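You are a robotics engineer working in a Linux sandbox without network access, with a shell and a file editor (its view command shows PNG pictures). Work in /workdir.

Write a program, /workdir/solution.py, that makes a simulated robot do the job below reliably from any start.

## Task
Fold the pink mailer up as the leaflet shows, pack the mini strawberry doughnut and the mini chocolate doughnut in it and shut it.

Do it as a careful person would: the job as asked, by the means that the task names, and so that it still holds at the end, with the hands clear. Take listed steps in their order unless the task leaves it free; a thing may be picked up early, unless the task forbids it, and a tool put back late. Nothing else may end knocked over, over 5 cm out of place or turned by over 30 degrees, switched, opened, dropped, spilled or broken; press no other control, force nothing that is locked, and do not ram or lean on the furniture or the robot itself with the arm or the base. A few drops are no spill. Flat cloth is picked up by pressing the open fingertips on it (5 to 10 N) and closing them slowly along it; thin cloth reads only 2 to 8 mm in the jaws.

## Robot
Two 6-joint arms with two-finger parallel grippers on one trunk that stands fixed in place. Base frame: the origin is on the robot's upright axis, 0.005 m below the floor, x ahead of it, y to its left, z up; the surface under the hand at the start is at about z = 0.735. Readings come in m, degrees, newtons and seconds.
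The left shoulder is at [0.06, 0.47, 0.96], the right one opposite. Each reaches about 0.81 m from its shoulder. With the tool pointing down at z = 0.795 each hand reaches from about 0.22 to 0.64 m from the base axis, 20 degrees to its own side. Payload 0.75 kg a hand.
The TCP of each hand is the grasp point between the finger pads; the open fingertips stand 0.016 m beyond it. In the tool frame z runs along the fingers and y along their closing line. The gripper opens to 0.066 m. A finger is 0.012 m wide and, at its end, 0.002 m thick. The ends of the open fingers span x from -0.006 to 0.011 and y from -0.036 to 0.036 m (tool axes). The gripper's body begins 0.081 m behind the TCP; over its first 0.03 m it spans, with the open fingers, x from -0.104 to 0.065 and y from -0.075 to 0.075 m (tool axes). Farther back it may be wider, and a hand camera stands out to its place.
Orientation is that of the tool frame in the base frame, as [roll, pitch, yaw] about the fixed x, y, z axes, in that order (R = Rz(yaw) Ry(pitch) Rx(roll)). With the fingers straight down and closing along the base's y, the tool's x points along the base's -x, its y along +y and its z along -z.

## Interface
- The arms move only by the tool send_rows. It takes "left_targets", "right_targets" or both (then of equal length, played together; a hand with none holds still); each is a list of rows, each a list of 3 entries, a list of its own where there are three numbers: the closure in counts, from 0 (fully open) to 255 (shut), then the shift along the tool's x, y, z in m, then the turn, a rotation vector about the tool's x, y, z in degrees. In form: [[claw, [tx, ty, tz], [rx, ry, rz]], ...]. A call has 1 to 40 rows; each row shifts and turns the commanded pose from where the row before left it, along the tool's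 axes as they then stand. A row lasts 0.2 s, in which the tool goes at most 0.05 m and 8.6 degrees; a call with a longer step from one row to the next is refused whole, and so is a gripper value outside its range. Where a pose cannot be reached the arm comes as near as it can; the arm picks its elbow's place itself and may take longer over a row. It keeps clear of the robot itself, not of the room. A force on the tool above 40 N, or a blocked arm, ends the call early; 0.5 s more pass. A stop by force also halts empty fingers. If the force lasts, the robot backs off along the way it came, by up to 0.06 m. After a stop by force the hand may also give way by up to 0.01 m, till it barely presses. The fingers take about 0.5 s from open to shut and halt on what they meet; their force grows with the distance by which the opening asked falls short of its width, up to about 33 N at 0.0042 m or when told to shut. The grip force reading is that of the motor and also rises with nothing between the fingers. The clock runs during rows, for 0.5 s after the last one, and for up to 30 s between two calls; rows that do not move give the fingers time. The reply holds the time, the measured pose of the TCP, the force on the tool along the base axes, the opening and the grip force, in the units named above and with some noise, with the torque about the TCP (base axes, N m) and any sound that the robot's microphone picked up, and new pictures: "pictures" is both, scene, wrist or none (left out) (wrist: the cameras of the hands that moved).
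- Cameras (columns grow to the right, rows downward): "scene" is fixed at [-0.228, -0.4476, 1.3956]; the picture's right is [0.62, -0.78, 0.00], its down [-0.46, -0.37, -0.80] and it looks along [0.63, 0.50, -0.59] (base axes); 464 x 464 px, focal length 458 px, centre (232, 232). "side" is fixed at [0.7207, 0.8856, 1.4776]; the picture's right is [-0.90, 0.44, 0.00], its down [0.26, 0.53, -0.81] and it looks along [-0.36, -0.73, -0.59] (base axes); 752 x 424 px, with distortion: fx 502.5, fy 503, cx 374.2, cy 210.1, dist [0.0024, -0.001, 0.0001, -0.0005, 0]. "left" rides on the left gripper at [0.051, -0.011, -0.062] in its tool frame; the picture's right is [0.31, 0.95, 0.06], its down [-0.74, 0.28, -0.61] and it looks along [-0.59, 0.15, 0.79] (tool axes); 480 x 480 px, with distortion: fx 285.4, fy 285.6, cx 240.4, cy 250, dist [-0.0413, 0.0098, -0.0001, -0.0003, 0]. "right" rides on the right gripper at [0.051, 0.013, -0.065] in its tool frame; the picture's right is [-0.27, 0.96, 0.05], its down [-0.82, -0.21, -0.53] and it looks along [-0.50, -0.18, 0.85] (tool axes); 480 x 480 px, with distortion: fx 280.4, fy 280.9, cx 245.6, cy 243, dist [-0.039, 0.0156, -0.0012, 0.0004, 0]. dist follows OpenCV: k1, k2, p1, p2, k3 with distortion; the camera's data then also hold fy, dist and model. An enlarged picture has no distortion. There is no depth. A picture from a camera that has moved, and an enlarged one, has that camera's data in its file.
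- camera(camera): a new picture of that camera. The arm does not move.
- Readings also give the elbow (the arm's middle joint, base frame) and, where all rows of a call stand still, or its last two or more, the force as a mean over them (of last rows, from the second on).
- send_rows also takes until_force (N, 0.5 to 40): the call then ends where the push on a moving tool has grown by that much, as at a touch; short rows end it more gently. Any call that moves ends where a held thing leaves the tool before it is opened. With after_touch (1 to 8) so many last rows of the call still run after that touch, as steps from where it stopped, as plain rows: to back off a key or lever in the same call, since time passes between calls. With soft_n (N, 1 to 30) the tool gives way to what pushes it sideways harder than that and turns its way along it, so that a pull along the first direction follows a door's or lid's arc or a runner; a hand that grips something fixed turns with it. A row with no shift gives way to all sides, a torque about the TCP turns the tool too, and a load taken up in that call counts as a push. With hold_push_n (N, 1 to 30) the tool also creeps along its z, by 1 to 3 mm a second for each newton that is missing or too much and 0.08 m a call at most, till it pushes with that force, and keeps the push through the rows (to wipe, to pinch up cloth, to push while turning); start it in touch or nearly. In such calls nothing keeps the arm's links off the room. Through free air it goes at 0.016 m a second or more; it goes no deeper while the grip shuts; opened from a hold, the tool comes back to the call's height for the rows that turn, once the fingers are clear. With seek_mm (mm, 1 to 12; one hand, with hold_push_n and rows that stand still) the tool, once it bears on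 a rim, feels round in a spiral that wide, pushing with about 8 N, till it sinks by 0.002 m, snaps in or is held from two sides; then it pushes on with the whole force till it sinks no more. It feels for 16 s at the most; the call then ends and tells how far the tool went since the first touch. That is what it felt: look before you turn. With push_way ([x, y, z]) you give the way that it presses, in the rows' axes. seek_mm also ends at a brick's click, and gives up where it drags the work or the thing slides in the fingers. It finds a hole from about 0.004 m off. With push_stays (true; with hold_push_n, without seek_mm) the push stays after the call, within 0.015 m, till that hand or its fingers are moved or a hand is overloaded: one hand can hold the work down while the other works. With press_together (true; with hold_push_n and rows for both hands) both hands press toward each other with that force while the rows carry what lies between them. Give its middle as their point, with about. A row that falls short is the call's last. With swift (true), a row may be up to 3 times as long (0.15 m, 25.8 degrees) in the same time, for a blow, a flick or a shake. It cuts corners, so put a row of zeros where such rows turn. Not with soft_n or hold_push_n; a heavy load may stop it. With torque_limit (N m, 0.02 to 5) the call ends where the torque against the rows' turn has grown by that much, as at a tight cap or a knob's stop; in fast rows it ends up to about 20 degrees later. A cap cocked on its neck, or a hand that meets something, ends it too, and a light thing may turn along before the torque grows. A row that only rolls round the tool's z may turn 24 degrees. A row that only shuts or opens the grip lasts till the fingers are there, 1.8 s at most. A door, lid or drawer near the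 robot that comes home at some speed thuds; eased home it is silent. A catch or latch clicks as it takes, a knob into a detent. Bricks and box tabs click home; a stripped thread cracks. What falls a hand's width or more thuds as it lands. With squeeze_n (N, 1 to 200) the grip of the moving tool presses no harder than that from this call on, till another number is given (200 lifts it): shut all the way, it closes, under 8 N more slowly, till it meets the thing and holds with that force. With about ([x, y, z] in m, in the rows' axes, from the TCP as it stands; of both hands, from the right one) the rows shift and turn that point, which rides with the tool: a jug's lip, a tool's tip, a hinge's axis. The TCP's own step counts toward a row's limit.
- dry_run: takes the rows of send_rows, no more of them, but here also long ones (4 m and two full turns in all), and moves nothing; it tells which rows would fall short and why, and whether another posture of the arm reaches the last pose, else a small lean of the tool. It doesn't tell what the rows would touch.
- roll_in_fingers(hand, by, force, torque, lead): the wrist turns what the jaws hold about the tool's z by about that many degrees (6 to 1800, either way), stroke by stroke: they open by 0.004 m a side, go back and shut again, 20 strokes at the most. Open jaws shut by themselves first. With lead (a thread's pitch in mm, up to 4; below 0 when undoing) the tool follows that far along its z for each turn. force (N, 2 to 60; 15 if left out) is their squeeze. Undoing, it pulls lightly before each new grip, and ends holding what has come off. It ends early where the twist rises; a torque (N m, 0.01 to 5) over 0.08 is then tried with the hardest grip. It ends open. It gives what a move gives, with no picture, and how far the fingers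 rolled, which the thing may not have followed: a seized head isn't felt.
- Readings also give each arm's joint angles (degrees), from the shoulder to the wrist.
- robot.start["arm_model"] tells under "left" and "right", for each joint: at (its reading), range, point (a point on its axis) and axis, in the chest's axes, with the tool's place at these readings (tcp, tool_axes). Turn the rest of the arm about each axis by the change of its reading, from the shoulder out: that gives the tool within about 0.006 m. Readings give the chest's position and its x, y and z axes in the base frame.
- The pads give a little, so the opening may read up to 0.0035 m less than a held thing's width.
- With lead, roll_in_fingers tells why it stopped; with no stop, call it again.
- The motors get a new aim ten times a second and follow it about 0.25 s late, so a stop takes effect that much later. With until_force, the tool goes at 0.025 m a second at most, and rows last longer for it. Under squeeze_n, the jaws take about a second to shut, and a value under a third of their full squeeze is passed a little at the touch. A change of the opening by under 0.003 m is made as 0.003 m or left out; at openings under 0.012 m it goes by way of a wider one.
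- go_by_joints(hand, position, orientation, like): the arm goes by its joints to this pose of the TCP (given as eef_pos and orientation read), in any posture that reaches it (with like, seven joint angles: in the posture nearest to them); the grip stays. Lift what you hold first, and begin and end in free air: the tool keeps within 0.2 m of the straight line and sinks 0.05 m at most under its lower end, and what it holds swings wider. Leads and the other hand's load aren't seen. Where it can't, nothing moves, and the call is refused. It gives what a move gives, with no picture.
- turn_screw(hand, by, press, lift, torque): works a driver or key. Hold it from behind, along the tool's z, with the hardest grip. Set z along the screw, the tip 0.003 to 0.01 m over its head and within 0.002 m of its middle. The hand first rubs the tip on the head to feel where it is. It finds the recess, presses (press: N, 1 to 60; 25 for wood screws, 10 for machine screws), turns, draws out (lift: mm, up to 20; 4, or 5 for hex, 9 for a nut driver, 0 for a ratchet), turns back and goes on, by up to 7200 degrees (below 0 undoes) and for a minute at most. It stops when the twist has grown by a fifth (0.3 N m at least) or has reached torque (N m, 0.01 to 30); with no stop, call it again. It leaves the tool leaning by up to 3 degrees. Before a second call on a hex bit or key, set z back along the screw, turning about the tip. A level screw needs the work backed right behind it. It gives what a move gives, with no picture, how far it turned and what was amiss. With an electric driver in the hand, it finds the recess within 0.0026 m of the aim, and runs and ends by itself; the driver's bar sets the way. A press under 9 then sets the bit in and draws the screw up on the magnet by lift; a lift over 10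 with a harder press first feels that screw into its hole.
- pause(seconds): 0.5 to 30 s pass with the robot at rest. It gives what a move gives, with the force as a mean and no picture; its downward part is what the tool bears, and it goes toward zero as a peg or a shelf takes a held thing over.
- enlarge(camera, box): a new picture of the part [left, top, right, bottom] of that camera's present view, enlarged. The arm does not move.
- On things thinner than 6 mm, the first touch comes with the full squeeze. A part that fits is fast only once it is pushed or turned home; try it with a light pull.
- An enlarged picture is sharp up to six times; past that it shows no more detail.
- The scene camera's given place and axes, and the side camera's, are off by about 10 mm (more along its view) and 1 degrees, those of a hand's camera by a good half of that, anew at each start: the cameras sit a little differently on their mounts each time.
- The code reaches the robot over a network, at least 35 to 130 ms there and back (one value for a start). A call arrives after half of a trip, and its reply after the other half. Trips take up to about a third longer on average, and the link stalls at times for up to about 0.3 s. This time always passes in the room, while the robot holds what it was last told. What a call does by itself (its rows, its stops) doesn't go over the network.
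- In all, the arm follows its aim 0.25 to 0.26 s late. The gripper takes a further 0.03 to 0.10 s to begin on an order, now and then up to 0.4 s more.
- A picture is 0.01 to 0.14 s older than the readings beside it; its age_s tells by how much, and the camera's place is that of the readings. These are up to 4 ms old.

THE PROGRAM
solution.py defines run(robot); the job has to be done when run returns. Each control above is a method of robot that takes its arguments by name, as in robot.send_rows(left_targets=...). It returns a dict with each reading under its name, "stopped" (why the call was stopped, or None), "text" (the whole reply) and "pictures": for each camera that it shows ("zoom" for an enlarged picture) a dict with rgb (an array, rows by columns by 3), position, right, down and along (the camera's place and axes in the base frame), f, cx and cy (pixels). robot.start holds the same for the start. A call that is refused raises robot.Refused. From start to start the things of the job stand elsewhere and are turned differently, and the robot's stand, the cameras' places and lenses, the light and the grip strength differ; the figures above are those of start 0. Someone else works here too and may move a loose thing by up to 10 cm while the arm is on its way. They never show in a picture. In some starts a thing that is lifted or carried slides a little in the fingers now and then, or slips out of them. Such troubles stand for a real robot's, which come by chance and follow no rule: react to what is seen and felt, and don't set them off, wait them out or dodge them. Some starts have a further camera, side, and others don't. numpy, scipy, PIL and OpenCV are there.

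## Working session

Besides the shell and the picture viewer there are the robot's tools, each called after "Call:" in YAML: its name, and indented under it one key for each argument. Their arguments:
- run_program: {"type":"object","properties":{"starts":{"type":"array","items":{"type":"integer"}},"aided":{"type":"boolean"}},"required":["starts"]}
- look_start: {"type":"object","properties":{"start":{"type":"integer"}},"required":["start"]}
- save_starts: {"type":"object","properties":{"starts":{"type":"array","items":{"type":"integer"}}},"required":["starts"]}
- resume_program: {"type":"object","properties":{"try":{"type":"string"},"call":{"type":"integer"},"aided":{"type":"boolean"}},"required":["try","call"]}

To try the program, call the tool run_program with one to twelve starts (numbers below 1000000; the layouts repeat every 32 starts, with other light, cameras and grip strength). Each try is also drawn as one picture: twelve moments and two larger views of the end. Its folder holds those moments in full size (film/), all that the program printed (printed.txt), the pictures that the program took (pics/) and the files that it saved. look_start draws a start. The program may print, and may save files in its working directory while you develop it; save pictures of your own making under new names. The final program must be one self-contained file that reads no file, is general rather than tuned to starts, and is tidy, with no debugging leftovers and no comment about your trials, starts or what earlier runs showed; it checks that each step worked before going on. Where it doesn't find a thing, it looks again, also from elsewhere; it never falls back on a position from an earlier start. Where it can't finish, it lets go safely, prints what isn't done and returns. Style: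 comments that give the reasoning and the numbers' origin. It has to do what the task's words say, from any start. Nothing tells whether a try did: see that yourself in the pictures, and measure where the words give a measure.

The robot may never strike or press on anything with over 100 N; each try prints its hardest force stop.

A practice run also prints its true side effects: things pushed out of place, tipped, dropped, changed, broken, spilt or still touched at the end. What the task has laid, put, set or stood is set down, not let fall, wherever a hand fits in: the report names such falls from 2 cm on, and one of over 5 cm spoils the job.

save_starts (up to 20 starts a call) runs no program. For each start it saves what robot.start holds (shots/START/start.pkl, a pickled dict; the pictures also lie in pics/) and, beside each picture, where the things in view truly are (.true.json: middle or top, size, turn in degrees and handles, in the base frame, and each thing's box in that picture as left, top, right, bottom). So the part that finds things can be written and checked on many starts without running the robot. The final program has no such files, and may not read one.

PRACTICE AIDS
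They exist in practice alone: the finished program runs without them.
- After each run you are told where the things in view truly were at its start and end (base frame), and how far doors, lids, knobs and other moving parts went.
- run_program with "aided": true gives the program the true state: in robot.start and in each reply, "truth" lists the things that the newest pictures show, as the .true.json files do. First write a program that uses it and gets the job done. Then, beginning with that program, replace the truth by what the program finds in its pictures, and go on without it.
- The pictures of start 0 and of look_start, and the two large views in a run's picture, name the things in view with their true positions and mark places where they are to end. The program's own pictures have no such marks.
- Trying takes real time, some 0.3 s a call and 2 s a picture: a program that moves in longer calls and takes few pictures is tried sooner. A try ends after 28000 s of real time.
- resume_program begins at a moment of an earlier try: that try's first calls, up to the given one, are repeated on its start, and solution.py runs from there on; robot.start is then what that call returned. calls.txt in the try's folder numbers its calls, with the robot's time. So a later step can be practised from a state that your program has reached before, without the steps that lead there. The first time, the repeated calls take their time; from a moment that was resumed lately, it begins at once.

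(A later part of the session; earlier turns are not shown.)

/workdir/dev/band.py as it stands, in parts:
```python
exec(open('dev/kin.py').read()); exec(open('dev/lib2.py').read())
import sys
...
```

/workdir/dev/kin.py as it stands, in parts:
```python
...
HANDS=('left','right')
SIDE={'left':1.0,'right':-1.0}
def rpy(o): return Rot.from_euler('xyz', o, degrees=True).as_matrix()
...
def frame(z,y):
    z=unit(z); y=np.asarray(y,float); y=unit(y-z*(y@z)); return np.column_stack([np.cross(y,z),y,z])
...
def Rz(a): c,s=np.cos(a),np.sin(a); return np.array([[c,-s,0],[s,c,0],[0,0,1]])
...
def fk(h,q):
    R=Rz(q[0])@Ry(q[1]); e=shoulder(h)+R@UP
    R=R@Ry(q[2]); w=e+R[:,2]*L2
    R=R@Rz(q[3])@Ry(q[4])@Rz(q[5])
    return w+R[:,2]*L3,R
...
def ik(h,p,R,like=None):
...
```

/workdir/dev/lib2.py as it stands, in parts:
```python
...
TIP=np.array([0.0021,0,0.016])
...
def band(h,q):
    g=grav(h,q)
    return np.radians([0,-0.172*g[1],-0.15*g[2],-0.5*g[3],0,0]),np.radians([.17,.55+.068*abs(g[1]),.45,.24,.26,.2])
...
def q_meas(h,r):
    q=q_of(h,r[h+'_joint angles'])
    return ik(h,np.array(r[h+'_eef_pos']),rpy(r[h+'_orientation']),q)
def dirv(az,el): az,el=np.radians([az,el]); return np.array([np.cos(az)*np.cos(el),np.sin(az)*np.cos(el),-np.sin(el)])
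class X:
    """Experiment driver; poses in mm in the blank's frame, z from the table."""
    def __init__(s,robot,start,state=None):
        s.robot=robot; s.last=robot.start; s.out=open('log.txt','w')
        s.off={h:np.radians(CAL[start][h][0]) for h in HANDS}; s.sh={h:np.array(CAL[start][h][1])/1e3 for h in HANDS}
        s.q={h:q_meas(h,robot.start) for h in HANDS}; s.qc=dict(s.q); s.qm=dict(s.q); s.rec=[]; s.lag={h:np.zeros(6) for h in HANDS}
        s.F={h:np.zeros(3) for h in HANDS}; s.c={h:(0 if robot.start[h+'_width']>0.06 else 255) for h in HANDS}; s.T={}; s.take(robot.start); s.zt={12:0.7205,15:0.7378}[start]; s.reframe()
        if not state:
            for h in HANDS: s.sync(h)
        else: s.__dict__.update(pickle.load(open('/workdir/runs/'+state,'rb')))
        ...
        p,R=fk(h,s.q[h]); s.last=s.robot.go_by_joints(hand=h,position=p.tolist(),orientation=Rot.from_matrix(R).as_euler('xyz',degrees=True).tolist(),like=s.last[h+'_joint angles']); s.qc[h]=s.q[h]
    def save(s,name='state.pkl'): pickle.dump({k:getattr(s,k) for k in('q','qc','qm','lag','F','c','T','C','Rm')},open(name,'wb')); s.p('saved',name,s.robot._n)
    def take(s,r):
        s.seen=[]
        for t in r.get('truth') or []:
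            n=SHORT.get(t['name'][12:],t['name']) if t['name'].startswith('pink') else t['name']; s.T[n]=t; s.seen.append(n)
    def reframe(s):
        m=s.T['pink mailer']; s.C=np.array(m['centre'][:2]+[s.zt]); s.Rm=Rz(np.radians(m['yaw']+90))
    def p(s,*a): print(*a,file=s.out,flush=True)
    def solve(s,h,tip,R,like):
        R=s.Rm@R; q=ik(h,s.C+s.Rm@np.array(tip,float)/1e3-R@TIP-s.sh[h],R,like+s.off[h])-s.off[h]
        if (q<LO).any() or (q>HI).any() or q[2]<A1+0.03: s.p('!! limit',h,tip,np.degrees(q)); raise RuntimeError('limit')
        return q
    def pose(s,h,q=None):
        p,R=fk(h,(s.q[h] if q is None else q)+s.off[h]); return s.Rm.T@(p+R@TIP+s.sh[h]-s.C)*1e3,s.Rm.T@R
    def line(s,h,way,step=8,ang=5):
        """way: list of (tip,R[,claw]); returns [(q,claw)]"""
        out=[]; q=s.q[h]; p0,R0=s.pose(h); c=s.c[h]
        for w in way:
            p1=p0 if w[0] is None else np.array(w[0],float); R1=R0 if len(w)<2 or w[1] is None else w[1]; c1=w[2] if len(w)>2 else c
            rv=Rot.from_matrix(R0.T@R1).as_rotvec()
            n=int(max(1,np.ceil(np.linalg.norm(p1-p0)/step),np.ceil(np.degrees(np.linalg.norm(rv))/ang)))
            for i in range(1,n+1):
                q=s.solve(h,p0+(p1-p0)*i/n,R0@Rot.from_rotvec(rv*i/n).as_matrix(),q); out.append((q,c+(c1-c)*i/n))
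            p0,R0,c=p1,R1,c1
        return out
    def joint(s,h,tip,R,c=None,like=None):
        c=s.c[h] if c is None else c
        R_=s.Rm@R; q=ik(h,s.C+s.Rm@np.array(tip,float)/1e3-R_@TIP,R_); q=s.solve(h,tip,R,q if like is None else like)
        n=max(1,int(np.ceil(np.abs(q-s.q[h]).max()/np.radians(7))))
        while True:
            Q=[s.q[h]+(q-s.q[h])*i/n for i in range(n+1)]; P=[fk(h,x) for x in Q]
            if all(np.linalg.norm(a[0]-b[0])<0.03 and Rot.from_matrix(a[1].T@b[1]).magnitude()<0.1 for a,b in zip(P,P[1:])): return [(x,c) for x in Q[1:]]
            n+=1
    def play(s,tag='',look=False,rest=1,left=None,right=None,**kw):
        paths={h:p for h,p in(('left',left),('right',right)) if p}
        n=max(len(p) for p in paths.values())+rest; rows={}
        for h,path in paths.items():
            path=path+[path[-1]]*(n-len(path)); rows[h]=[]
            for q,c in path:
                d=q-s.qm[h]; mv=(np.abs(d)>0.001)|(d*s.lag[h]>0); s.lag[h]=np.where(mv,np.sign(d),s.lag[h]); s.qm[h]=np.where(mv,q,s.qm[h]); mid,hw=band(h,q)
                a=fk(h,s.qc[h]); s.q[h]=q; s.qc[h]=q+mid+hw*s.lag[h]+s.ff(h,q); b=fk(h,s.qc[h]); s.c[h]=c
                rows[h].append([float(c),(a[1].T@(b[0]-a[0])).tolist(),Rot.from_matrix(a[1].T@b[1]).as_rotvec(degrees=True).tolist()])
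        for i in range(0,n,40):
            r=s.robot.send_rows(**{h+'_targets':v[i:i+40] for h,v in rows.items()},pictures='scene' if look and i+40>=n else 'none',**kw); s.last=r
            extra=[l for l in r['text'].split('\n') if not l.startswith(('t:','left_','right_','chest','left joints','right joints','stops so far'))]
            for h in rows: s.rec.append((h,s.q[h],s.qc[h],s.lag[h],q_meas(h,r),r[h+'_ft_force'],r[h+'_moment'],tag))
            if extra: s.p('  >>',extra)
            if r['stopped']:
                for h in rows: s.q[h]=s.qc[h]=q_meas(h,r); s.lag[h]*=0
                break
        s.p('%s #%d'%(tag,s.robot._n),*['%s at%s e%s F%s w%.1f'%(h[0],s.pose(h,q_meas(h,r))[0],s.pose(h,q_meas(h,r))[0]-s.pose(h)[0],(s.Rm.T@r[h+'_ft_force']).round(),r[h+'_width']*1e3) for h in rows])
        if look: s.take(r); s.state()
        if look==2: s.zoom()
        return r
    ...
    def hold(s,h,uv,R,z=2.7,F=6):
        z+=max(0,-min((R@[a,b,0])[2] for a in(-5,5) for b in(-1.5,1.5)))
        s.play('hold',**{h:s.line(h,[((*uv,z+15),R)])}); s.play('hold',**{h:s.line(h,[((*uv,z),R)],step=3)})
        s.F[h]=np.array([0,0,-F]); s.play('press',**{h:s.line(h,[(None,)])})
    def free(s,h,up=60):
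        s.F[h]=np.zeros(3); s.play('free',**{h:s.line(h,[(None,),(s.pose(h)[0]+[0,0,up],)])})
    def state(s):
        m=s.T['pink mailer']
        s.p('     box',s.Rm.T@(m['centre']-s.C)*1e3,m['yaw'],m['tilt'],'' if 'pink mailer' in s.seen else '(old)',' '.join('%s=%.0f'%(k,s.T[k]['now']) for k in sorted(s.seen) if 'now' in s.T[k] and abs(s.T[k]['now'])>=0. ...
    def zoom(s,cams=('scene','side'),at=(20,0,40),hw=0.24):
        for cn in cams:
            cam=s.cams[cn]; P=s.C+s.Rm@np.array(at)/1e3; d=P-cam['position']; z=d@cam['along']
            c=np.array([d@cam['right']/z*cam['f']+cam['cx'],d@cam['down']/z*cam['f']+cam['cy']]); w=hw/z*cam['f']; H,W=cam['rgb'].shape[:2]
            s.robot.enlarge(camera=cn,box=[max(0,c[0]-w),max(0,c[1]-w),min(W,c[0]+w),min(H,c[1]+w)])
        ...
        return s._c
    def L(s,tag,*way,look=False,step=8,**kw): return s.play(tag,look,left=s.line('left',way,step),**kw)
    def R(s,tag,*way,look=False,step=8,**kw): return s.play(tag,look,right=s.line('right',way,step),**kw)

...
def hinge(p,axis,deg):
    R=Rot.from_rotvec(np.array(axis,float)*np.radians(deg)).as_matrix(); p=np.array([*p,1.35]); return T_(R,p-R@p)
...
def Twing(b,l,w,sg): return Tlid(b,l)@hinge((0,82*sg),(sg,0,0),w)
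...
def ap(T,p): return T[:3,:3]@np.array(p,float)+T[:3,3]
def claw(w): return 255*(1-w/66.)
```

```bash
cd /workdir && python3 - <<'E'
s=open('dev/lib2.py').read()
s=s.replace("-R@TIP-s.sh[h]","-R@s.tip[h]-s.sh[h]").replace("(p+R@TIP+s.sh[h]-s.C)","(p+R@s.tip[h]+s.sh[h]-s.C)").replace("/1e3-R_@TIP,R_)","/1e3-R_@s.tip[h],R_)")
s=s.replace("s.rec=[];","s.rec=[]; s.tip={h:TIP for h in HANDS}; s.bias={h:np.zeros(3) for h in HANDS};")
s=s.replace("'C','Rm')","'C','Rm','tip','bias')")
s=s.replace("left=None,right=None,**kw):","left=None,right=None,air=False,**kw):")
s=s.replace("(a[1].T@(b[0]-a[0])).tolist()","(a[1].T@(b[0]-a[0]+s.bias[h])).tolist()").replace("as_rotvec(degrees=True).tolist()])\n","as_rotvec(degrees=True).tolist()]); s.bias[h]=np.zeros(3)\n")
s=s.replace("        if look: s.take(r)","        if air:\n            for h in rows: s.bias[h]=0.6*(fk(h,s.q[h])[0]-np.array(r[h+'_eef_pos']))\n        if look: s.take(r)")
s+='''def fing(y,z=16): return np.array([2.1,y,z])/1e3
def tool(az,el,roll=0):
    """roll 0: jaws close horizontally, camera on top (toward az); roll +-90: jaws in the vertical plane"""
    return frame(dirv(az,el),dirv(az-90,0))@Rz(np.radians(roll))
'''
open('dev/lib2.py','w').write(s)
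exec(open('dev/kin.py').read()); exec(s)
print(tool(0,90),tool(0,0),tool(-90,58,90), rpy([180,0,180]))
for h in HANDS: print(np.degrees(ik(h,np.array([.35,0,.75]),tool(-SIDE[h]*58,60))))
E
```

```text
[[ 1.  0.  0.]
 [ 0. -1.  0.]
 [ 0.  0. -1.]] [[ 0.  0.  1.]
 [ 0. -1.  0.]
 [ 1.  0.  0.]] [[-1.  -0.   0. ]
 [-0.   0.8 -0.5]
 [ 0.  -0.5 -0.8]] [[-1.  0.  0.]
 [ 0.  1.  0.]
 [ 0.  0. -1.]]
[-58.4  42.4  94.2   0.9  13.3 178.8]
[  58.4   42.4   94.2   -0.9   13.3 -178.8]
```

```bash
cd /workdir && sed -i 's/dirv(az-90,0))@Rz/dirv(az+90,0))@Rz/; s/camera on top (toward az)/natural (camera below)/' dev/lib2.py && cat > dev/e1.py <<'E'
def wing(x):
    RH=frame(dirv(85,65),[-1,0,0])
    RS=frame(dirv(-90,68),[0,1,0]); x.tip['left']=fing(15)
    x.play('over',left=x.joint('left',(171,155,40),RS,claw(30)),right=x.joint('right',(-22,-72,40),RH,255),air=True)
    x.hold('right',(-22,-72),RH)
    x.L('down',((171,152,8),),air=True); x.L('down',((171,152,0),),step=2)
    x.L('in',((171,142.5,0),),step=2,look=True)
    A=lambda a:(ap(Twing(0,0,a,1),(171,142.5-a/15,0.5)),)
    x.L('arc',*[A(a) for a in range(3,21,3)],look=2)
    x.L('arc',*[A(a) for a in range(25,46,5)],look=1)
    x.L('arc',*[A(a) for a in range(50,71,5)],look=2)
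    x.L('off',(x.pose('left')[0]+[0,10,15],),look=True)
def back(x):
    w=x.T['Lwing']['now']; b=x.T['B']['now']; l=x.T['lid']['now']; x.reframe(); x.tip['left']=TIP
    R0=frame([0,-1,0],[0,0,-1])
    G=lambda b,l,v=106:(ap(Twing(b,l,w,1),(171,v,1.35)),Twing(b,l,w,1)[:3,:3]@R0)
    x.L('pre',(*G(b,l,160),claw(20)),G(b,l),look=True)
    x.L('grip',(None,None,255),look=True,rest=3)
    x.L('lift',*[G(40*t,-10*t) for t in np.linspace(.1,1,10)],look=True)
    x.L('push',*[G(40+40*t,-10-25*t) for t in np.linspace(.1,1,10)],look=True)
    x.L('push',*[G(80+32*t,-35-25*t) for t in np.linspace(.1,1,10)],look=2)
    x.L('relax',*[G(112-22*t,-60+18*t) for t in np.linspace(.2,1,5)],look=True)
    x.L('open',(None,None,claw(30)),look=True,rest=3)
    x.L('out',G(90,-42,170),look=2)
E
python3 - <<'E'
s=open('/workdir/dev/lib2.py').read()
s=s.replace("if look: s.take(r); s.state()","if look: s.take(r); s.state()")
open('/workdir/dev/lib2.py','w').write(s)
E
(cat dev/e1.py; cat <<'E'
def run(robot):
    x=X(robot,12); wing(x); x.save('wing.pkl')
    if x.T.get('Lwing',{'now':0})['now']>25: back(x); x.save('back.pkl')
E
) | dev/mk
```

```text
(no output)
```

Call:
run_program:
  starts: [12]
  aided: true

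```text
start 12: the program ran to its end; ended at 25 s after 17 calls; force stops 0; side effects: gift is still touched; picture: runs/013_start12/film.png
truly, at the start (base frame, m): pink mailer middle [0.35, -0.019, 0.722], turned -85.0 degrees; mini strawberry doughnut middle [0.432, 0.297, 0.735], turned 90.0 degrees; pink mailer inside top [0.354, -0.019, 0.723], turned -85.0 degrees; mini chocolate doughnut middle [0.451, -0.253, 0.735], turned 1.0 degrees; pink mailer right outer wall middle [0.36, -0.148, 0.722], turned to -0.0 degrees (shut 90.0, open 0.0); pink mailer right front ear middle [0.278, -0.136, 0.722], turned to -0.0 degrees (shut 90.0, open 0.0); pink mailer right wall top middle [0.363, -0.186, 0.722], turned to -0.0 degrees (shut 90.0, open 0.0); pink mailer right inner wall middle [0.366, -0.224, 0.722], turned to -0.0 degrees (shut 90.0, open 0.0); pink mailer left inner wall middle [0.333, 0.186, 0.722], turned to -0.0 degrees (shut 90.0, open 0.0); pink mailer left wall top middle [0.336, 0.148, 0.722], turned to -0.0 degrees (shut 90.0, open 0.0); pink mailer right back ear middle [0.44, -0.123, 0.722], turned to 0.0 degrees (shut 90.0, open 0.0); pink mailer left outer wall middle [0.339, 0.11, 0.722], turned to -0.0 degrees (shut 90.0, open 0.0); pink mailer front wall middle [0.267, -0.026, 0.722], turned to -0.0 degrees (shut 90.0, open 0.0); pink mailer left front ear middle [0.26, 0.085, 0.722], turned to -0.0 degrees (shut 90.0, open 0.0); pink mailer left back ear middle [0.422, 0.098, 0.722], turned to 0.0 degrees (shut 90.0, open 0.0); pink mailer back wall middle [0.433, -0.012, 0.722], turned to -0.0 degrees (shut 90.0, open 0.0)
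truly, at the end (base frame, m): pink mailer middle [0.351, -0.018, 0.722], turned -86.0 degrees; mini strawberry doughnut middle [0.432, 0.297, 0.735], turned 90.0 degrees; pink mailer inside top [0.355, -0.018, 0.723], turned -86.0 degrees; mini chocolate doughnut middle [0.451, -0.253, 0.735], turned 1.0 degrees; pink mailer right outer wall middle [0.36, -0.147, 0.722], turned to 0.0 degrees (shut 90.0, open 0.0); pink mailer right front ear middle [0.278, -0.135, 0.722], turned to 0.0 degrees (shut 90.0, open 0.0); pink mailer left lid wing middle [0.506, 0.101, 0.722], turned to 1.3 degrees (shut 90.0, open 0.0); pink mailer right wall top middle [0.363, -0.186, 0.722], turned to -0.0 degrees (shut 90.0, open 0.0); pink mailer front wall middle [0.268, -0.024, 0.722], turned to 0.0 degrees (shut 90.0, open 0.0); pink mailer right back ear middle [0.44, -0.123, 0.722], turned to 0.0 degrees (shut 90.0, open 0.0); pink mailer left back ear middle [0.424, 0.098, 0.722], turned to 0.0 degrees (shut 90.0, open 0.0); pink mailer right inner wall middle [0.366, -0.223, 0.722], turned to -0.0 degrees (shut 90.0, open 0.0); pink mailer back wall middle [0.434, -0.012, 0.722], turned to -0.0 degrees (shut 90.0, open 0.0); pink mailer lid middle [0.515, -0.006, 0.722], turned to 0.0 degrees (shut 90.0, open 0.0); pink mailer tuck flap middle [0.592, 0.0, 0.722], turned to -0.0 degrees (shut 90.0, open 0.0); pink mailer right lid wing middle [0.522, -0.114, 0.722], turned to 0.0 degrees (shut 90.0, open 0.0)
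truly, parts that move: pink mailer right outer wall turns from 90 (shut) to 0 (open) degrees: -0 at the start, -0 to -0 on the way, 0 at the end; pink mailer right front ear turns from 90 (shut) to 0 (open) degrees: -0 at the start, -0 to -0 on the way, 0 at the end; pink mailer right wall top turns from 90 (shut) to 0 (open) degrees: -0 at the start, -0 to -0 on the way, -0 at the end; pink mailer right inner wall turns from 90 (shut) to 0 (open) degrees: -0 at the start, -0 to -0 on the way, -0 at the end; pink mailer left inner wall turns from 90 (shut) to 0 (open) degrees: -0 at the start, -0 to -0 on the way, -0 at the end; pink mailer left wall top turns from 90 (shut) to 0 (open) degrees: -0 at the start, -0 to -0 on the way, -0 at the end; pink mailer right back ear turns from 90 (shut) to 0 (open) degrees: 0 at the start, 0 to 0 on the way, 0 at the end; pink mailer left outer wall turns from 90 (shut) to 0 (open) degrees: -0 at the start, -0 to -0 on the way, 0 at the end
```

```bash
cd /workdir && dev/last
```

```text
/workdir/runs/013_start12
over #4 l at[171.9 154.8 39.2] e[0.9 -0.2 -0.8] F[-3 2 1] w30.0 r at[-21.4 -71.9 39.8] e[0.6 0.1 -0.2] F[1 1 1] w0.0
hold #5 r at[-20.7 -72.4 19.6] e[1.3 -0.4 -0.3] F[-3 -2 2] w0.0
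hold #6 r at[-19.6 -73 6.3] e[2.4 -1 1.4] F[-2 -3 4] w0.0
press #7 r at[-19.5 -72.4 6.1] e[2.5 -0.4 1.3] F[-3 -2 8] w0.0
down #8 l at[171 152.1 8.5] e[0 0.1 0.5] F[-4 4 2] w30.0
down #9 l at[170.7 150.9 1.2] e[-0.3 -1.1 1.2] F[-4 4 3] w30.0
in #10 l at[172.5 143.9 1.1] e[1.5 1.4 1.1] F[-5 5 3] w30.2
 box [0.1 1 1.5] -85.0 0 
arc #11 l at[170.2 138.4 18.3] e[-0.8 -0.3 -0.6] F[-1 1 -2] w30.0
 box [1.1 0.9 1.5] -86.0 0 Lwing=1
arc #14 l at[169.7 124 40.7] e[-1.3 0.7 -0.7] F[-1 1 -2] w30.0
 box [1.1 0.9 1.5] -86.0 0 Lwing=1
arc #15 l at[170.7 102.3 53.3] e[-0.3 0.5 -0.2] F[-5 3 1] w30.0
 box [1.1 0.9 1.5] -86.0 0 Lwing=1
off #18 l at[171.5 112.1 67.2] e[0.5 0.2 -1.4] F[5 -3 -2] w30.0
 box [1.1 0.9 1.5] -86.0 0 Lwing=1
saved wing.pkl 18
```

```bash
cd /workdir && (cat dev/e1.py; cat <<'E'
def run(robot):
    x=X(robot,12)
    RH=frame(dirv(85,65),[-1,0,0])
    RS=frame(dirv(-90,68),[0,1,0]); x.tip['left']=fing(15)
    x.play('over',left=x.joint('left',(171,155,40),RS,claw(30)),right=x.joint('right',(150,-60,40),RH,255),air=True)
    x.hold('right',(150,-60),RH,F=8)
    for el,pre in((68,4),(50,4),(85,4),(68,7)):
        x.reframe(); RS=frame(dirv(-90,el),[0,1,0])
        x.L('down',((171,152,20),RS),((171,152,8),),air=True); x.L('down',((171,152,0),),step=2)
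        x.L('in',((171,144.6-pre,0),),step=2,look=True)
        for z in(2,4,6,8,12):
            x.L('up',((171,144.6-pre-z*z/120,z),),look=1,step=1)
            if z==6: x.zoom(at=(171,140,5),hw=.03)
        x.L('off',((171,150,15),),look=True)
E
) | dev/mk
```

```text
(no output)
```

Call:
run_program:
  starts: [12]
  aided: true

```text
start 12: the program ran to its end; ended at 73 s after 50 calls; force stops 0; side effects: gift lid is still touched; picture: runs/014_start12/film.png
truly, at the start (base frame, m): pink mailer middle [0.35, -0.019, 0.722], turned -85.0 degrees; mini strawberry doughnut middle [0.432, 0.297, 0.735], turned 90.0 degrees; pink mailer inside top [0.354, -0.019, 0.723], turned -85.0 degrees; mini chocolate doughnut middle [0.451, -0.253, 0.735], turned 1.0 degrees; pink mailer right outer wall middle [0.36, -0.148, 0.722], turned to -0.0 degrees (shut 90.0, open 0.0); pink mailer right front ear middle [0.278, -0.136, 0.722], turned to -0.0 degrees (shut 90.0, open 0.0); pink mailer right wall top middle [0.363, -0.186, 0.722], turned to -0.0 degrees (shut 90.0, open 0.0); pink mailer right inner wall middle [0.366, -0.224, 0.722], turned to -0.0 degrees (shut 90.0, open 0.0); pink mailer left inner wall middle [0.333, 0.186, 0.722], turned to -0.0 degrees (shut 90.0, open 0.0); pink mailer left wall top middle [0.336, 0.148, 0.722], turned to -0.0 degrees (shut 90.0, open 0.0); pink mailer right back ear middle [0.44, -0.123, 0.722], turned to 0.0 degrees (shut 90.0, open 0.0); pink mailer left outer wall middle [0.339, 0.11, 0.722], turned to -0.0 degrees (shut 90.0, open 0.0); pink mailer front wall middle [0.267, -0.026, 0.722], turned to -0.0 degrees (shut 90.0, open 0.0); pink mailer left front ear middle [0.26, 0.085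, 0.722], turned to -0.0 degrees (shut 90.0, open 0.0); pink mailer left back ear middle [0.422, 0.098, 0.722], turned to 0.0 degrees (shut 90.0, open 0.0); pink mailer back wall middle [0.433, -0.012, 0.722], turned to -0.0 degrees (shut 90.0, open 0.0)
truly, at the end (base frame, m): pink mailer middle [0.351, -0.018, 0.722], turned -86.0 degrees; mini strawberry doughnut middle [0.432, 0.297, 0.735], turned 90.0 degrees; pink mailer inside top [0.355, -0.018, 0.723], turned -86.0 degrees; mini chocolate doughnut middle [0.451, -0.253, 0.735], turned 1.0 degrees; pink mailer left lid wing middle [0.506, 0.101, 0.722], turned to 0.2 degrees (shut 90.0, open 0.0); pink mailer right lid wing middle [0.521, -0.114, 0.722], turned to 0.0 degrees (shut 90.0, open 0.0); pink mailer lid middle [0.515, -0.007, 0.722], turned to 0.0 degrees (shut 90.0, open 0.0); pink mailer right back ear middle [0.44, -0.123, 0.722], turned to 0.0 degrees (shut 90.0, open 0.0); pink mailer back wall middle [0.434, -0.012, 0.722], turned to -0.0 degrees (shut 90.0, open 0.0); pink mailer left back ear middle [0.425, 0.098, 0.722], turned to 0.0 degrees (shut 90.0, open 0.0); pink mailer tuck flap middle [0.592, -0.001, 0.722], turned to 0.0 degrees (shut 90.0, open 0.0); pink mailer right outer wall middle [0.36, -0.146, 0.722], turned to 0.0 degrees (shut 90.0, open 0.0); pink mailer left outer wall middle [0.342, 0.111, 0.722], turned to 0.0 degrees (shut 90.0, open 0.0); pink mailer left wall top middle [0.34, 0.15, 0.722], turned to -0.0 degrees (shut 90.0, open 0.0); pink mailer left inner wall middle [0.337, 0.188, 0.722], turned to -0.0 degrees (shut 90.0, open 0.0); pink mailer right wall top middle [0.362, -0.185, 0.722], turned to -0.0 degrees (shut 90.0, open 0.0)
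truly, parts that move: pink mailer right outer wall turns from 90 (shut) to 0 (open) degrees: -0 at the start, -0 to -0 on the way, 0 at the end; pink mailer right front ear turns from 90 (shut) to 0 (open) degrees: -0 at the start, -0 to -0 on the way, -0 at the end; pink mailer right wall top turns from 90 (shut) to 0 (open) degrees: -0 at the start, -0 to -0 on the way, -0 at the end; pink mailer right inner wall turns from 90 (shut) to 0 (open) degrees: -0 at the start, -0 to -0 on the way, -0 at the end; pink mailer left inner wall turns from 90 (shut) to 0 (open) degrees: -0 at the start, -0 to -0 on the way, -0 at the end; pink mailer left wall top turns from 90 (shut) to 0 (open) degrees: -0 at the start, -0 to -0 on the way, -0 at the end; pink mailer right back ear turns from 90 (shut) to 0 (open) degrees: 0 at the start, 0 to 0 on the way, 0 at the end; pink mailer left outer wall turns from 90 (shut) to 0 (open) degrees: -0 at the start, -0 to -0 on the way, 0 at the end
```

```bash
cd /workdir && dev/last 4 300 | sed -e ':a;N;$!ba;s/\n box/ box/g'
```

```text
/workdir/runs/014_start12
over #4 l at[171.5 154.9 39.2] e[0.5 -0.1 -0.8] F[-3 2 1] w30.0 r at[151.2 -58.9 41.3] e[1.2 1.1 1.3] F[-4 -2 1] w0.0
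hold #5 r at[153.3 -58.2 23.6] e[3.3 1.8 3.7] F[-1 -0 1] w0.0
hold #6 r at[151.3 -59.4 6.1] e[1.3 0.6 1.3] F[-3 -2 1] w0.0
press #7 r at[151.3 -59.4 5.4] e[1.3 0.6 0.5] F[-4 -0 11] w0.0
down #8 l at[171.5 151.3 9.1] e[0.5 -0.7 1.1] F[-4 3 1] w30.0
down #9 l at[171.1 150.9 1.4] e[0.1 -1.1 1.4] F[-4 4 2] w30.0
in #10 l at[172.4 143.1 1.1] e[1.4 2.5 1.1] F[-5 6 4] w30.2 box [0 0 1.5] -85.0 0 
up #11 l at[172.3 142.9 2] e[1.3 2.3 0] F[1 1 -3] w30.2 box [0 0 1.5] -85.0 0 Lwing=1
up #12 l at[171 143.2 2.7] e[-0 2.7 -1.3] F[4 -1 -2] w30.2 box [0 0 1.5] -85.0 0 Lwing=1
up #13 l at[170 141.6 5.2] e[-1 1.3 -0.8] F[4 -3 -1] w30.0 box [0 0 1.5] -85.0 0 Lwing=1
up #16 l at[169.1 141.4 5.7] e[-1.9 1.3 -2.3] F[3 -3 -3] w30.0 box [0 0 1.5] -85.0 0 Lwing=1
up #17 l at[169.7 140 10.6] e[-1.3 0.6 -1.4] F[-1 0 -2] w30.0 box [0 0 1.5] -85.0 0 Lwing=1
off #18 l at[170.4 149.4 15.1] e[-0.6 -0.6 0.1] F[5 -4 -2] w30.0 box [0 0 1.5] -85.0 0 Lwing=1
down #19 l at[171.8 151.7 8.4] e[0.8 -0.3 0.4] F[-3 2 1] w30.0
down #20 l at[170.8 151.7 1.7] e[-0.2 -0.3 1.7] F[-3 4 4] w30.0
in #21 l at[173.4 143.7 1.7] e[2.4 3.1 1.7] F[-4 6 5] w30.0 box [0 0 1.5] -85.0 0 Lwing=1
up #22 l at[171.9 142.8 1.7] e[0.9 2.2 -0.3] F[5 -1 -2] w30.2 box [0 0 1.5] -85.0 0 Lwing=1
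up #23 l at[171.4 142.7 1.8] e[0.4 2.2 -2.2] F[4 -2 -3] w30.2 box [0 0 1.5] -85.0 0 Lwing=1
up #24 l at[171.4 142.9 3.2] e[0.4 2.6 -2.8] F[4 -1 -3] w30.2 box [0 0 1.5] -85.0 0 Lwing=2
up #27 l at[170.9 142.9 5.4] e[-0.1 2.8 -2.6] F[4 -1 -3] w30.2 box [0 0 1.5] -85.0 0 Lwing=4
up #28 l at[168.6 140.5 10.3] e[-2.4 1.1 -1.7] F[3 -2 -2] w30.0 box [0 0 1.5] -85.0 0 Lwing=1
off #29 l at[169.5 149.3 13] e[-1.5 -0.7 -2] F[4 -2 -4] w30.0 box [0 0 1.5] -85.0 0 Lwing=1
down #30 l at[170.6 151.7 8.3] e[-0.4 -0.3 0.3] F[-3 3 2] w30.0
down #31 l at[169.5 150.3 0.4] e[-1.5 -1.7 0.4] F[-4 4 3] w30.0
in #32 l at[170.9 142.6 0.6] e[-0.1 2 0.6] F[-6 7 3] w30.2 box [0 0 1.5] -85.0 0 
up #33 l at[172.8 142.2 2.4] e[1.8 1.6 0.4] F[3 -1 -2] w30.2 box [1.1 0.9 1.5] -86.0 0 Lwing=2
up #34 l at[173.2 141.9 4.6] e[2.2 1.5 0.6] F[6 -4 -2] w30.2 box [1.1 0.9 1.5] -86.0 0 Lwing=4
up #35 l at[173.6 141.7 7.9] e[2.6 1.4 1.9] F[6 -3 -3] w30.2 box [1.2 1.9 1.5] -86.0 0 Lwing=7
up #38 l at[173.6 141.6 8.4] e[2.6 1.5 0.4] F[5 -3 -3] w30.2 box [1.2 1.9 1.5] -86.0 0 Lwing=7
up #39 l at[171.6 138.6 12.2] e[0.6 -0.8 0.2] F[2 -1 -2] w30.0 box [1.2 1.9 1.5] -86.0 0 
off #40 l at[169.6 149.8 14] e[-1.4 -0.2 -1] F[5 -5 -3] w30.0 box [1.2 1.9 1.5] -86.0 0 
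down #41 l at[171.5 150.8 9.9] e[0.5 -1.2 1.9] F[-2 1 1] w30.0
down #42 l at[171.8 151.4 1.2] e[0.8 -0.6 1.2] F[-4 3 2] w30.0
in #43 l at[172.4 142.9 1.2] e[1.4 5.3 1.2] F[-7 9 6] w30.5 box [0 0 1.5] -86.0 0 
up #44 l at[172.6 142.7 1.5] e[1.6 5.2 -0.5] F[1 3 -1] w30.5 box [0 0 1.5] -86.0 0 Lwing=1
up #45 l at[171.8 143 1.2] e[0.8 5.5 -2.8] F[6 -1 -2] w30.2 box [-0.1 -1 1.5] -86.0 0 
up #46 l at[171.4 142.7 2.1] e[0.4 5.4 -3.9] F[5 -0 -3] w30.2 box [-0.1 -1 1.5] -86.0 0 Lwing=1
up #49 l at[171.7 142.8 4.2] e[0.7 5.7 -3.8] F[5 -1 -3] w30.2 box [-0.1 -1 1.5] -86.0 0 Lwing=3
up #50 l at[171 142.2 8.3] e[-0 5.8 -3.7] F[1 2 -2] w30.5 box [-0.1 -1 1.5] -86.0 0 Lwing=7
off #51 l at[170.1 150.2 13.7] e[-0.9 0.2 -1.3] F[5 -3 -2] w30.0 box [-0.1 -1 1.5] -86.0 0 
```

View /workdir/pics/m.png

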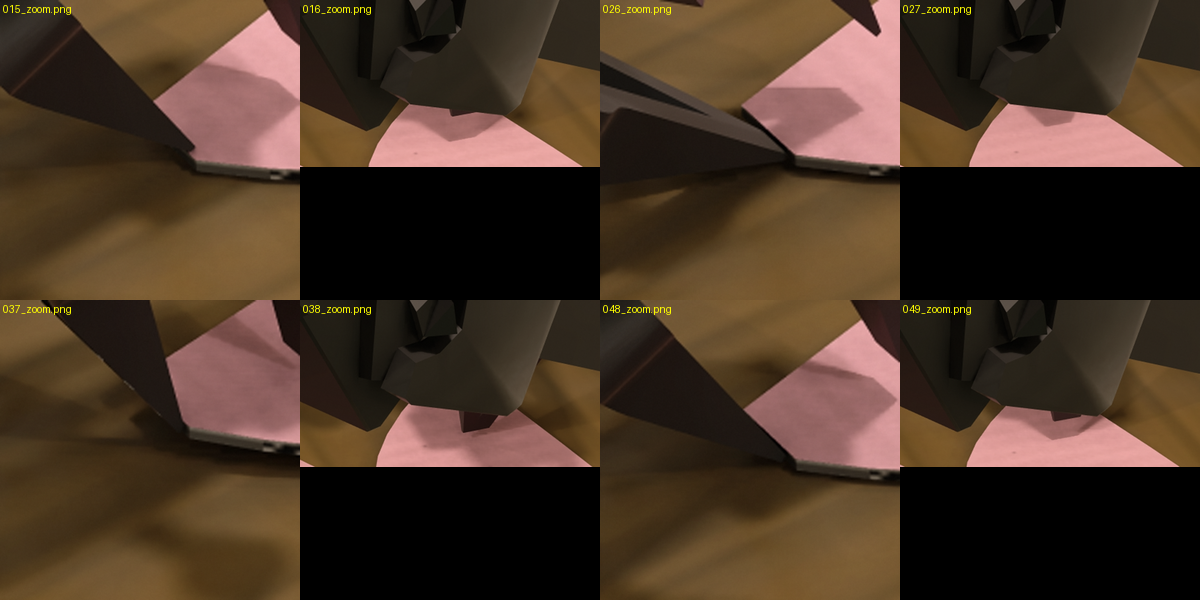

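```bash
cd /workdir && python3 - <<'E'
s=open('dev/lib2.py').read()
s=s.replace("p0,R0=s.pose(h); c=s.c[h]\n","p0,R0=s.pose(h); c=s.c[h]; F=s.F[h]\n")
s=s.replace("c1=w[2] if len(w)>2 else c","c1=w[2] if len(w)>2 and w[2] is not None else c; F1=np.array(w[3],float) if len(w)>3 else F")
s=s.replace("out.append((q,c+(c1-c)*i/n))","out.append((q,c+(c1-c)*i/n,F+(F1-F)*i/n))").replace("p0,R0,c=p1,R1,c1","p0,R0,c,F=p1,R1,c1,F1")
s=s.replace("return [(x,c) for x in Q[1:]]","return [(x,c,np.zeros(3)) for x in Q[1:]]").replace("for q,c in path:\n","for q,c,s.F[h] in path:\n")
s=s.replace("s.p('%s #%d'%(tag,s.robot._n),*['%s at%s e%s F%s w%.1f'","if look or s.verbose: s.p('%s #%d'%(tag,s.robot._n),*['%s at%s e%s F%s w%.1f'").replace("s.pose(h,q_meas(h,r))[0],s.pose","s.pose(h,q_meas(h,r))[0].round(),s.pose")
s=s.replace('    def __init__(s,robot,start,state','    verbose=False\n    def __init__(s,robot,start,state')
s=s.replace("    def L(s,tag","    def H(s,h,tag,*way,look=False,step=8,**kw): return s.play(tag,look,**{h:s.line(h,way,step)},**kw)\n    def L(s,tag")
s=s.replace("if look: s.take(r); s.state()","if look: s.take(r); s.state()")
s=s.replace("pictures='scene' if look","pictures='both' if look")
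open('dev/lib2.py','w').write(s)
s=open('dev/last').read().replace("cat $d/log.txt | sed","cat $d/log.txt | sed -e ':a;N;$!ba;s/\\n *box/ | box/g' | sed")
open('dev/last','w').write(s)
E
dev/mk <<'E'
def run(robot):
    x=X(robot,12); O=np.zeros(3)
    for h,g,sg,tests in(('left','right',1,((171,82,144.6,85,6,6),(78,89.85,133.7,68,6,8),(-78,89.85,133.7,50,6,8))),('right','left',-1,((171,82,144.6,68,4,6),(78,89.85,133.7,85,4,4),(-78,89.85,133.7,85,3,10)))):
        RH=frame(dirv(85*sg,65),[-sg,0,0]); x.tip[h]=fing(15*sg); x.tip[g]=TIP
        x.play('over',**{h:x.joint(h,(171,155*sg,90),frame(dirv(-90*sg,68),[0,1,0]),claw(30)),g:x.joint(g,(150,-20*sg,90),RH,255)},air=True)
        for u,vh,ve,el,F,da in tests:
            x.hold(g,(u*.9,-20*sg),RH,F=12)
            RS=frame(dirv(-90*sg,el),[0,1,0])
            x.H(h,'down',((u,(ve+8)*sg,70),RS),((u,(ve+8)*sg,8),),air=True)
            def A(a):
                T=hinge((0,vh*sg),(sg,0,0),a); return ap(T,(u,(ve-2.5)*sg,0)),None,None,T[:3,:3]@[0,-sg*F,0]
            x.H(h,'in',((u,(ve+5)*sg,0),None,None,(0,0,-2)),((u,(ve-2.5)*sg,0),None,None,(0,-sg*F,-2)),step=2,look=1)
            x.H(h,'arc',*[A(a) for a in range(da,61,da)],look=1)
            x.H(h,'off',(x.pose(h)[0]+[0,10*sg,25],None,None,O),look=1); x.reframe()
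            x.free(g,80)
E
```

```text
(no output)
```

Call:
run_program:
  starts: [12]
  aided: true

```text
start 12: the program ran to its end; ended at 140 s after 52 calls; force stops 1, the hardest at 45 N; side effects: none; picture: runs/015_start12/film.png
truly, at the start (base frame, m): pink mailer middle [0.35, -0.019, 0.722], turned -85.0 degrees; mini strawberry doughnut middle [0.432, 0.297, 0.735], turned 90.0 degrees; pink mailer inside top [0.354, -0.019, 0.723], turned -85.0 degrees; mini chocolate doughnut middle [0.451, -0.253, 0.735], turned 1.0 degrees; pink mailer right outer wall middle [0.36, -0.148, 0.722], turned to -0.0 degrees (shut 90.0, open 0.0); pink mailer right front ear middle [0.278, -0.136, 0.722], turned to -0.0 degrees (shut 90.0, open 0.0); pink mailer right wall top middle [0.363, -0.186, 0.722], turned to -0.0 degrees (shut 90.0, open 0.0); pink mailer right inner wall middle [0.366, -0.224, 0.722], turned to -0.0 degrees (shut 90.0, open 0.0); pink mailer left inner wall middle [0.333, 0.186, 0.722], turned to -0.0 degrees (shut 90.0, open 0.0); pink mailer left wall top middle [0.336, 0.148, 0.722], turned to -0.0 degrees (shut 90.0, open 0.0); pink mailer right back ear middle [0.44, -0.123, 0.722], turned to 0.0 degrees (shut 90.0, open 0.0); pink mailer left outer wall middle [0.339, 0.11, 0.722], turned to -0.0 degrees (shut 90.0, open 0.0); pink mailer front wall middle [0.267, -0.026, 0.722], turned to -0.0 degrees (shut 90.0, open 0.0); pink mailer left front ear middle [0.26, 0.085, 0.722], turned to -0.0 degrees (shut 90.0, open 0.0); pink mailer left back ear middle [0.422, 0.098, 0.722], turned to 0.0 degrees (shut 90.0, open 0.0); pink mailer back wall middle [0.433, -0.012, 0.722], turned to -0.0 degrees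 (shut 90.0, open 0.0)
truly, at the end (base frame, m): pink mailer middle [0.352, -0.018, 0.722], turned -86.0 degrees; mini strawberry doughnut middle [0.432, 0.297, 0.735], turned 90.0 degrees; pink mailer inside top [0.356, -0.018, 0.723], turned -86.0 degrees; mini chocolate doughnut middle [0.451, -0.253, 0.735], turned 1.0 degrees; pink mailer right front ear middle [0.279, -0.133, 0.731], turned to 25.8 degrees (shut 90.0, open 0.0); pink mailer front wall middle [0.269, -0.024, 0.722], turned to -0.0 degrees (shut 90.0, open 0.0); pink mailer right outer wall middle [0.361, -0.147, 0.722], turned to 0.0 degrees (shut 90.0, open 0.0); pink mailer right wall top middle [0.364, -0.185, 0.722], turned to -0.0 degrees (shut 90.0, open 0.0); pink mailer left front ear middle [0.262, 0.086, 0.722], turned to 0.0 degrees (shut 90.0, open 0.0); pink mailer right inner wall middle [0.367, -0.223, 0.722], turned to -0.0 degrees (shut 90.0, open 0.0); pink mailer left outer wall middle [0.342, 0.111, 0.722], turned to 0.0 degrees (shut 90.0, open 0.0); pink mailer right back ear middle [0.441, -0.12, 0.731], turned to 25.2 degrees (shut 90.0, open 0.0); pink mailer back wall middle [0.434, -0.012, 0.722], turned to -0.0 degrees (shut 90.0, open 0.0); pink mailer left wall top middle [0.339, 0.149, 0.722], turned to -0.0 degrees (shut 90.0, open 0.0); pink mailer left back ear middle [0.424, 0.097, 0.729], turned to 20.4 degrees (shut 90.0, open 0.0); pink mailer left inner wall middle [0.336, 0.187, 0.722], turned to -0.0 degrees (shut 90.0, open 0.0)
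truly, parts that move: pink mailer right outer wall turns from 90 (shut) to 0 (open) degrees: -0 at the start, -0 to -0 on the way, 0 at the end; pink mailer right front ear turns from 90 (shut) to 0 (open) degrees: -0 at the start, -0 to 57.9 on the way, 25.8 at the end; pink mailer right wall top turns from 90 (shut) to 0 (open) degrees: -0 at the start, -0 to -0 on the way, -0 at the end; pink mailer right inner wall turns from 90 (shut) to 0 (open) degrees: -0 at the start, -0 to -0 on the way, -0 at the end; pink mailer left inner wall turns from 90 (shut) to 0 (open) degrees: -0 at the start, -0 to -0 on the way, -0 at the end; pink mailer left wall top turns from 90 (shut) to 0 (open) degrees: -0 at the start, -0 to -0 on the way, -0 at the end; pink mailer right back ear turns from 90 (shut) to 0 (open) degrees: 0 at the start, 0 to 55.5 on the way, 25.2 at the end; pink mailer left outer wall turns from 90 (shut) to 0 (open) degrees: -0 at the start, -0 to -0 on the way, 0 at the end
```

```bash
cd /workdir && dev/last
```

```text
/workdir/runs/015_start12
in #9 l at[170 142 0] e[-1.3 -0.5 0.5] F[-6 15 4] w31.4 | box [0 0 1.5] -85.0 0 
arc #10 l at[170 114 53] e[-0.9 0.4 0.3] F[-6 11 8] w30.8 | box [1 -0.1 1.5] -85.0 0 Lwing=58
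off #11 l at[171 124 77] e[-0.5 1.1 -0.5] F[4 -4 -1] w30.0 | box [1 -0.1 1.5] -85.0 0 Lwing=26
in #17 l at[77 131 1] e[-0.9 -0 0.9] F[-6 15 7] w31.4 | box [-0.1 -1 1.5] -85.0 0 Lwing=26
arc #18 l at[77 117 34] e[-1.2 3 -1.3] F[-4 9 4] w30.8 | box [-0.1 -1 1.5] -86.0 0 Lbe=49 Lwing=26
off #19 l at[80 125 60] e[1.6 0.9 -0.3] F[4 -3 -2] w30.0 | box [-0.1 -1 1.5] -86.0 0 Lbe=20 Lwing=26
 >> ['stopped in row 9 (left hand): the force on the tool passed its limit at 45 N (the readings are from after the stop); the commanded pose is now the measured one']
in #25 l at[-76 137 1] e[0 0 0] F[-0 1 3] w30.0 | box [0.1 2 1.5] -86.0 0 Lbe=20
arc #26 l at[-80 114 38] e[-1.6 0.2 2.9] F[0 0 -1] w30.0 | box [0.1 2 1.5] -86.0 0 Lbe=20
off #27 l at[-77 123 66] e[1.5 -1.4 6.3] F[1 -2 -2] w30.0 | box [0.1 2 1.5] -86.0 0 Lbe=20
in #34 r at[173 -142 1] e[2.1 0 1] F[-6 -12 2] w31.4 | box [1 -0.1 1.5] -86.0 0 Lbe=20 Lwing=26
arc #35 r at[168 -109 52] e[-3.3 4.4 -0.9] F[-6 -3 1] w30.0 | box [1 -0.1 1.5] -86.0 0 Lbe=20 Lwing=26
off #36 r at[171 -125 82] e[0.5 -1.9 3.9] F[5 3 -2] w30.0 | box [1 -0.1 1.5] -86.0 0 Lbe=20 Lwing=26
in #42 r at[80 -132 0] e[2.4 -0.4 0.3] F[-3 -10 4] w31.1 | box [0 0 1.5] -86.0 0 Lbe=20 Lwing=26
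arc #43 r at[80 -114 37] e[2.2 -2 0.1] F[-4 -8 7] w30.8 | box [0 0 1.5] -86.0 0 Lbe=20 Lwing=26 Rbe=56
off #44 r at[79 -125 61] e[1.3 -3.3 -0.2] F[3 3 -2] w30.0 | box [0 0 1.5] -86.0 0 Lbe=20 Lwing=26 Rbe=25
in #50 r at[-75 -135 1] e[3.2 -3.5 1.1] F[-5 -19 17] w31.9 | box [0 0 1.5] -86.0 0 Lbe=20 Rbe=25
arc #51 r at[-75 -114 38] e[2.6 -2 1.5] F[-1 -5 3] w30.5 | box [0 0 1.5] -86.0 0 Lbe=20 Rbe=25 Rfe=58
off #52 r at[-78 -124 60] e[-0.1 -2.2 -2] F[2 4 -2] w30.0 | box [0 0 1.5] -86.0 0 Lbe=20 Rbe=25 Rfe=26
```

```bash
cd /workdir
dev/mk <<'E'
def run(robot):
    x=X(robot,12); h,g,sg='right','left',-1
    RH=frame(dirv(85*sg,60),[-sg,0,0]); x.tip[h]=fing(33*sg)
    RS=frame(dirv(-90*sg,70),[0,1,0])
    x.play('over',**{h:x.joint(h,(78,145*sg,90),RS,0),g:x.joint(g,(78,70,90),RH,255)},air=True)
    for u,plan in((78,((90,0),(90,8),(90,0),(110,0),(130,0),(150,0),(170,0))),(-78,((110,0),(110,0),(110,3),(110,25),(130,8)))):
        x.hold(g,(u*.7,70),RH,F=8)
        A=lambda a:(ap(hinge((0,89.85*sg),(sg,0,0),a),(u,(89.85+36)*sg,0)),)
        x.H(h,'down',((u,145*sg,80),RS),((u,145*sg,8),),A(15),air=True); a0=15
        for a,t in plan:
            x.H(h,'to %d'%a,*[A(b) for b in np.linspace(a0,a,10)],look=1)
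            if t: robot.pause(seconds=t)
            a0=a*.6-25
            x.H(h,'dwell %d'%t,*[A(b) for b in np.linspace(a,a0,8)],look=1)
        x.H(h,'up',(x.pose(h)[0]+[0,-30,0],),((u,-140,80),)); x.free(g,80)
    robot.pause(seconds=30); x.H(h,'end',(None,),look=1)
E
```

```text
(no output)
```

Call:
resume_program:
  try: "015_start12"
  call: 52
  aided: true

```text
start 12: the program ran to its end; ended at 323 s after 45 calls; force stops 1, the hardest at 45 N; side effects: none; picture: runs/016_start12/film.png
truly, at the start (base frame, m): pink mailer middle [0.35, -0.019, 0.722], turned -85.0 degrees; mini strawberry doughnut middle [0.432, 0.297, 0.735], turned 90.0 degrees; pink mailer inside top [0.354, -0.019, 0.723], turned -85.0 degrees; mini chocolate doughnut middle [0.451, -0.253, 0.735], turned 1.0 degrees; pink mailer right outer wall middle [0.36, -0.148, 0.722], turned to -0.0 degrees (shut 90.0, open 0.0); pink mailer right front ear middle [0.278, -0.136, 0.722], turned to -0.0 degrees (shut 90.0, open 0.0); pink mailer right wall top middle [0.363, -0.186, 0.722], turned to -0.0 degrees (shut 90.0, open 0.0); pink mailer right inner wall middle [0.366, -0.224, 0.722], turned to -0.0 degrees (shut 90.0, open 0.0); pink mailer left inner wall middle [0.333, 0.186, 0.722], turned to -0.0 degrees (shut 90.0, open 0.0); pink mailer left wall top middle [0.336, 0.148, 0.722], turned to -0.0 degrees (shut 90.0, open 0.0); pink mailer right back ear middle [0.44, -0.123, 0.722], turned to 0.0 degrees (shut 90.0, open 0.0); pink mailer left outer wall middle [0.339, 0.11, 0.722], turned to -0.0 degrees (shut 90.0, open 0.0); pink mailer front wall middle [0.267, -0.026, 0.722], turned to -0.0 degrees (shut 90.0, open 0.0); pink mailer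 left front ear middle [0.26, 0.085, 0.722], turned to -0.0 degrees (shut 90.0, open 0.0); pink mailer left back ear middle [0.422, 0.098, 0.722], turned to 0.0 degrees (shut 90.0, open 0.0); pink mailer back wall middle [0.433, -0.012, 0.722], turned to -0.0 degrees (shut 90.0, open 0.0)
truly, at the end (base frame, m): pink mailer middle [0.353, -0.019, 0.722], turned -86.0 degrees; mini strawberry doughnut middle [0.432, 0.297, 0.735], turned 90.0 degrees; pink mailer inside top [0.357, -0.019, 0.723], turned -86.0 degrees; mini chocolate doughnut middle [0.451, -0.253, 0.735], turned 1.0 degrees; pink mailer right front ear middle [0.279, -0.119, 0.742], turned to 78.7 degrees (shut 90.0, open 0.0); pink mailer left front ear middle [0.263, 0.086, 0.722], turned to 0.3 degrees (shut 90.0, open 0.0); pink mailer left outer wall middle [0.343, 0.11, 0.722], turned to 0.2 degrees (shut 90.0, open 0.0); pink mailer front wall middle [0.27, -0.025, 0.722], turned to -0.0 degrees (shut 90.0, open 0.0); pink mailer right outer wall middle [0.362, -0.147, 0.722], turned to 0.0 degrees (shut 90.0, open 0.0); pink mailer right wall top middle [0.365, -0.186, 0.722], turned to 0.0 degrees (shut 90.0, open 0.0); pink mailer left wall top middle [0.34, 0.149, 0.722], turned to -0.0 degrees (shut 90.0, open 0.0); pink mailer right inner wall middle [0.368, -0.224, 0.722], turned to 0.0 degrees (shut 90.0, open 0.0); pink mailer left back ear middle [0.426, 0.096, 0.729], turned to 20.3 degrees (shut 90.0, open 0.0); pink mailer left inner wall middle [0.337, 0.186, 0.722], turned to -0.0 degrees (shut 90.0, open 0.0); pink mailer right back ear middle [0.441, -0.103, 0.743], turned to 88.3 degrees (shut 90.0, open 0.0); pink mailer back wall middle [0.436, -0.013, 0.722], turned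 to -0.0 degrees (shut 90.0, open 0.0)
truly, parts that move: pink mailer right outer wall turns from 90 (shut) to 0 (open) degrees: -0 at the start, -0 to -0 on the way, 0 at the end; pink mailer right front ear turns from 90 (shut) to 0 (open) degrees: -0 at the start, -0 to 133.1 on the way, 78.7 at the end; pink mailer right wall top turns from 90 (shut) to 0 (open) degrees: -0 at the start, -0 to -0 on the way, 0 at the end; pink mailer right inner wall turns from 90 (shut) to 0 (open) degrees: -0 at the start, -0 to -0 on the way, 0 at the end; pink mailer left inner wall turns from 90 (shut) to 0 (open) degrees: -0 at the start, -0 to -0 on the way, -0 at the end; pink mailer left wall top turns from 90 (shut) to 0 (open) degrees: -0 at the start, -0 to -0 on the way, -0 at the end; pink mailer right back ear turns from 90 (shut) to 0 (open) degrees: 0 at the start, 0 to 168.4 on the way, 88.3 at the end; pink mailer left outer wall turns from 90 (shut) to 0 (open) degrees: -0 at the start, -0 to 0.3 on the way, 0.2 at the end
```

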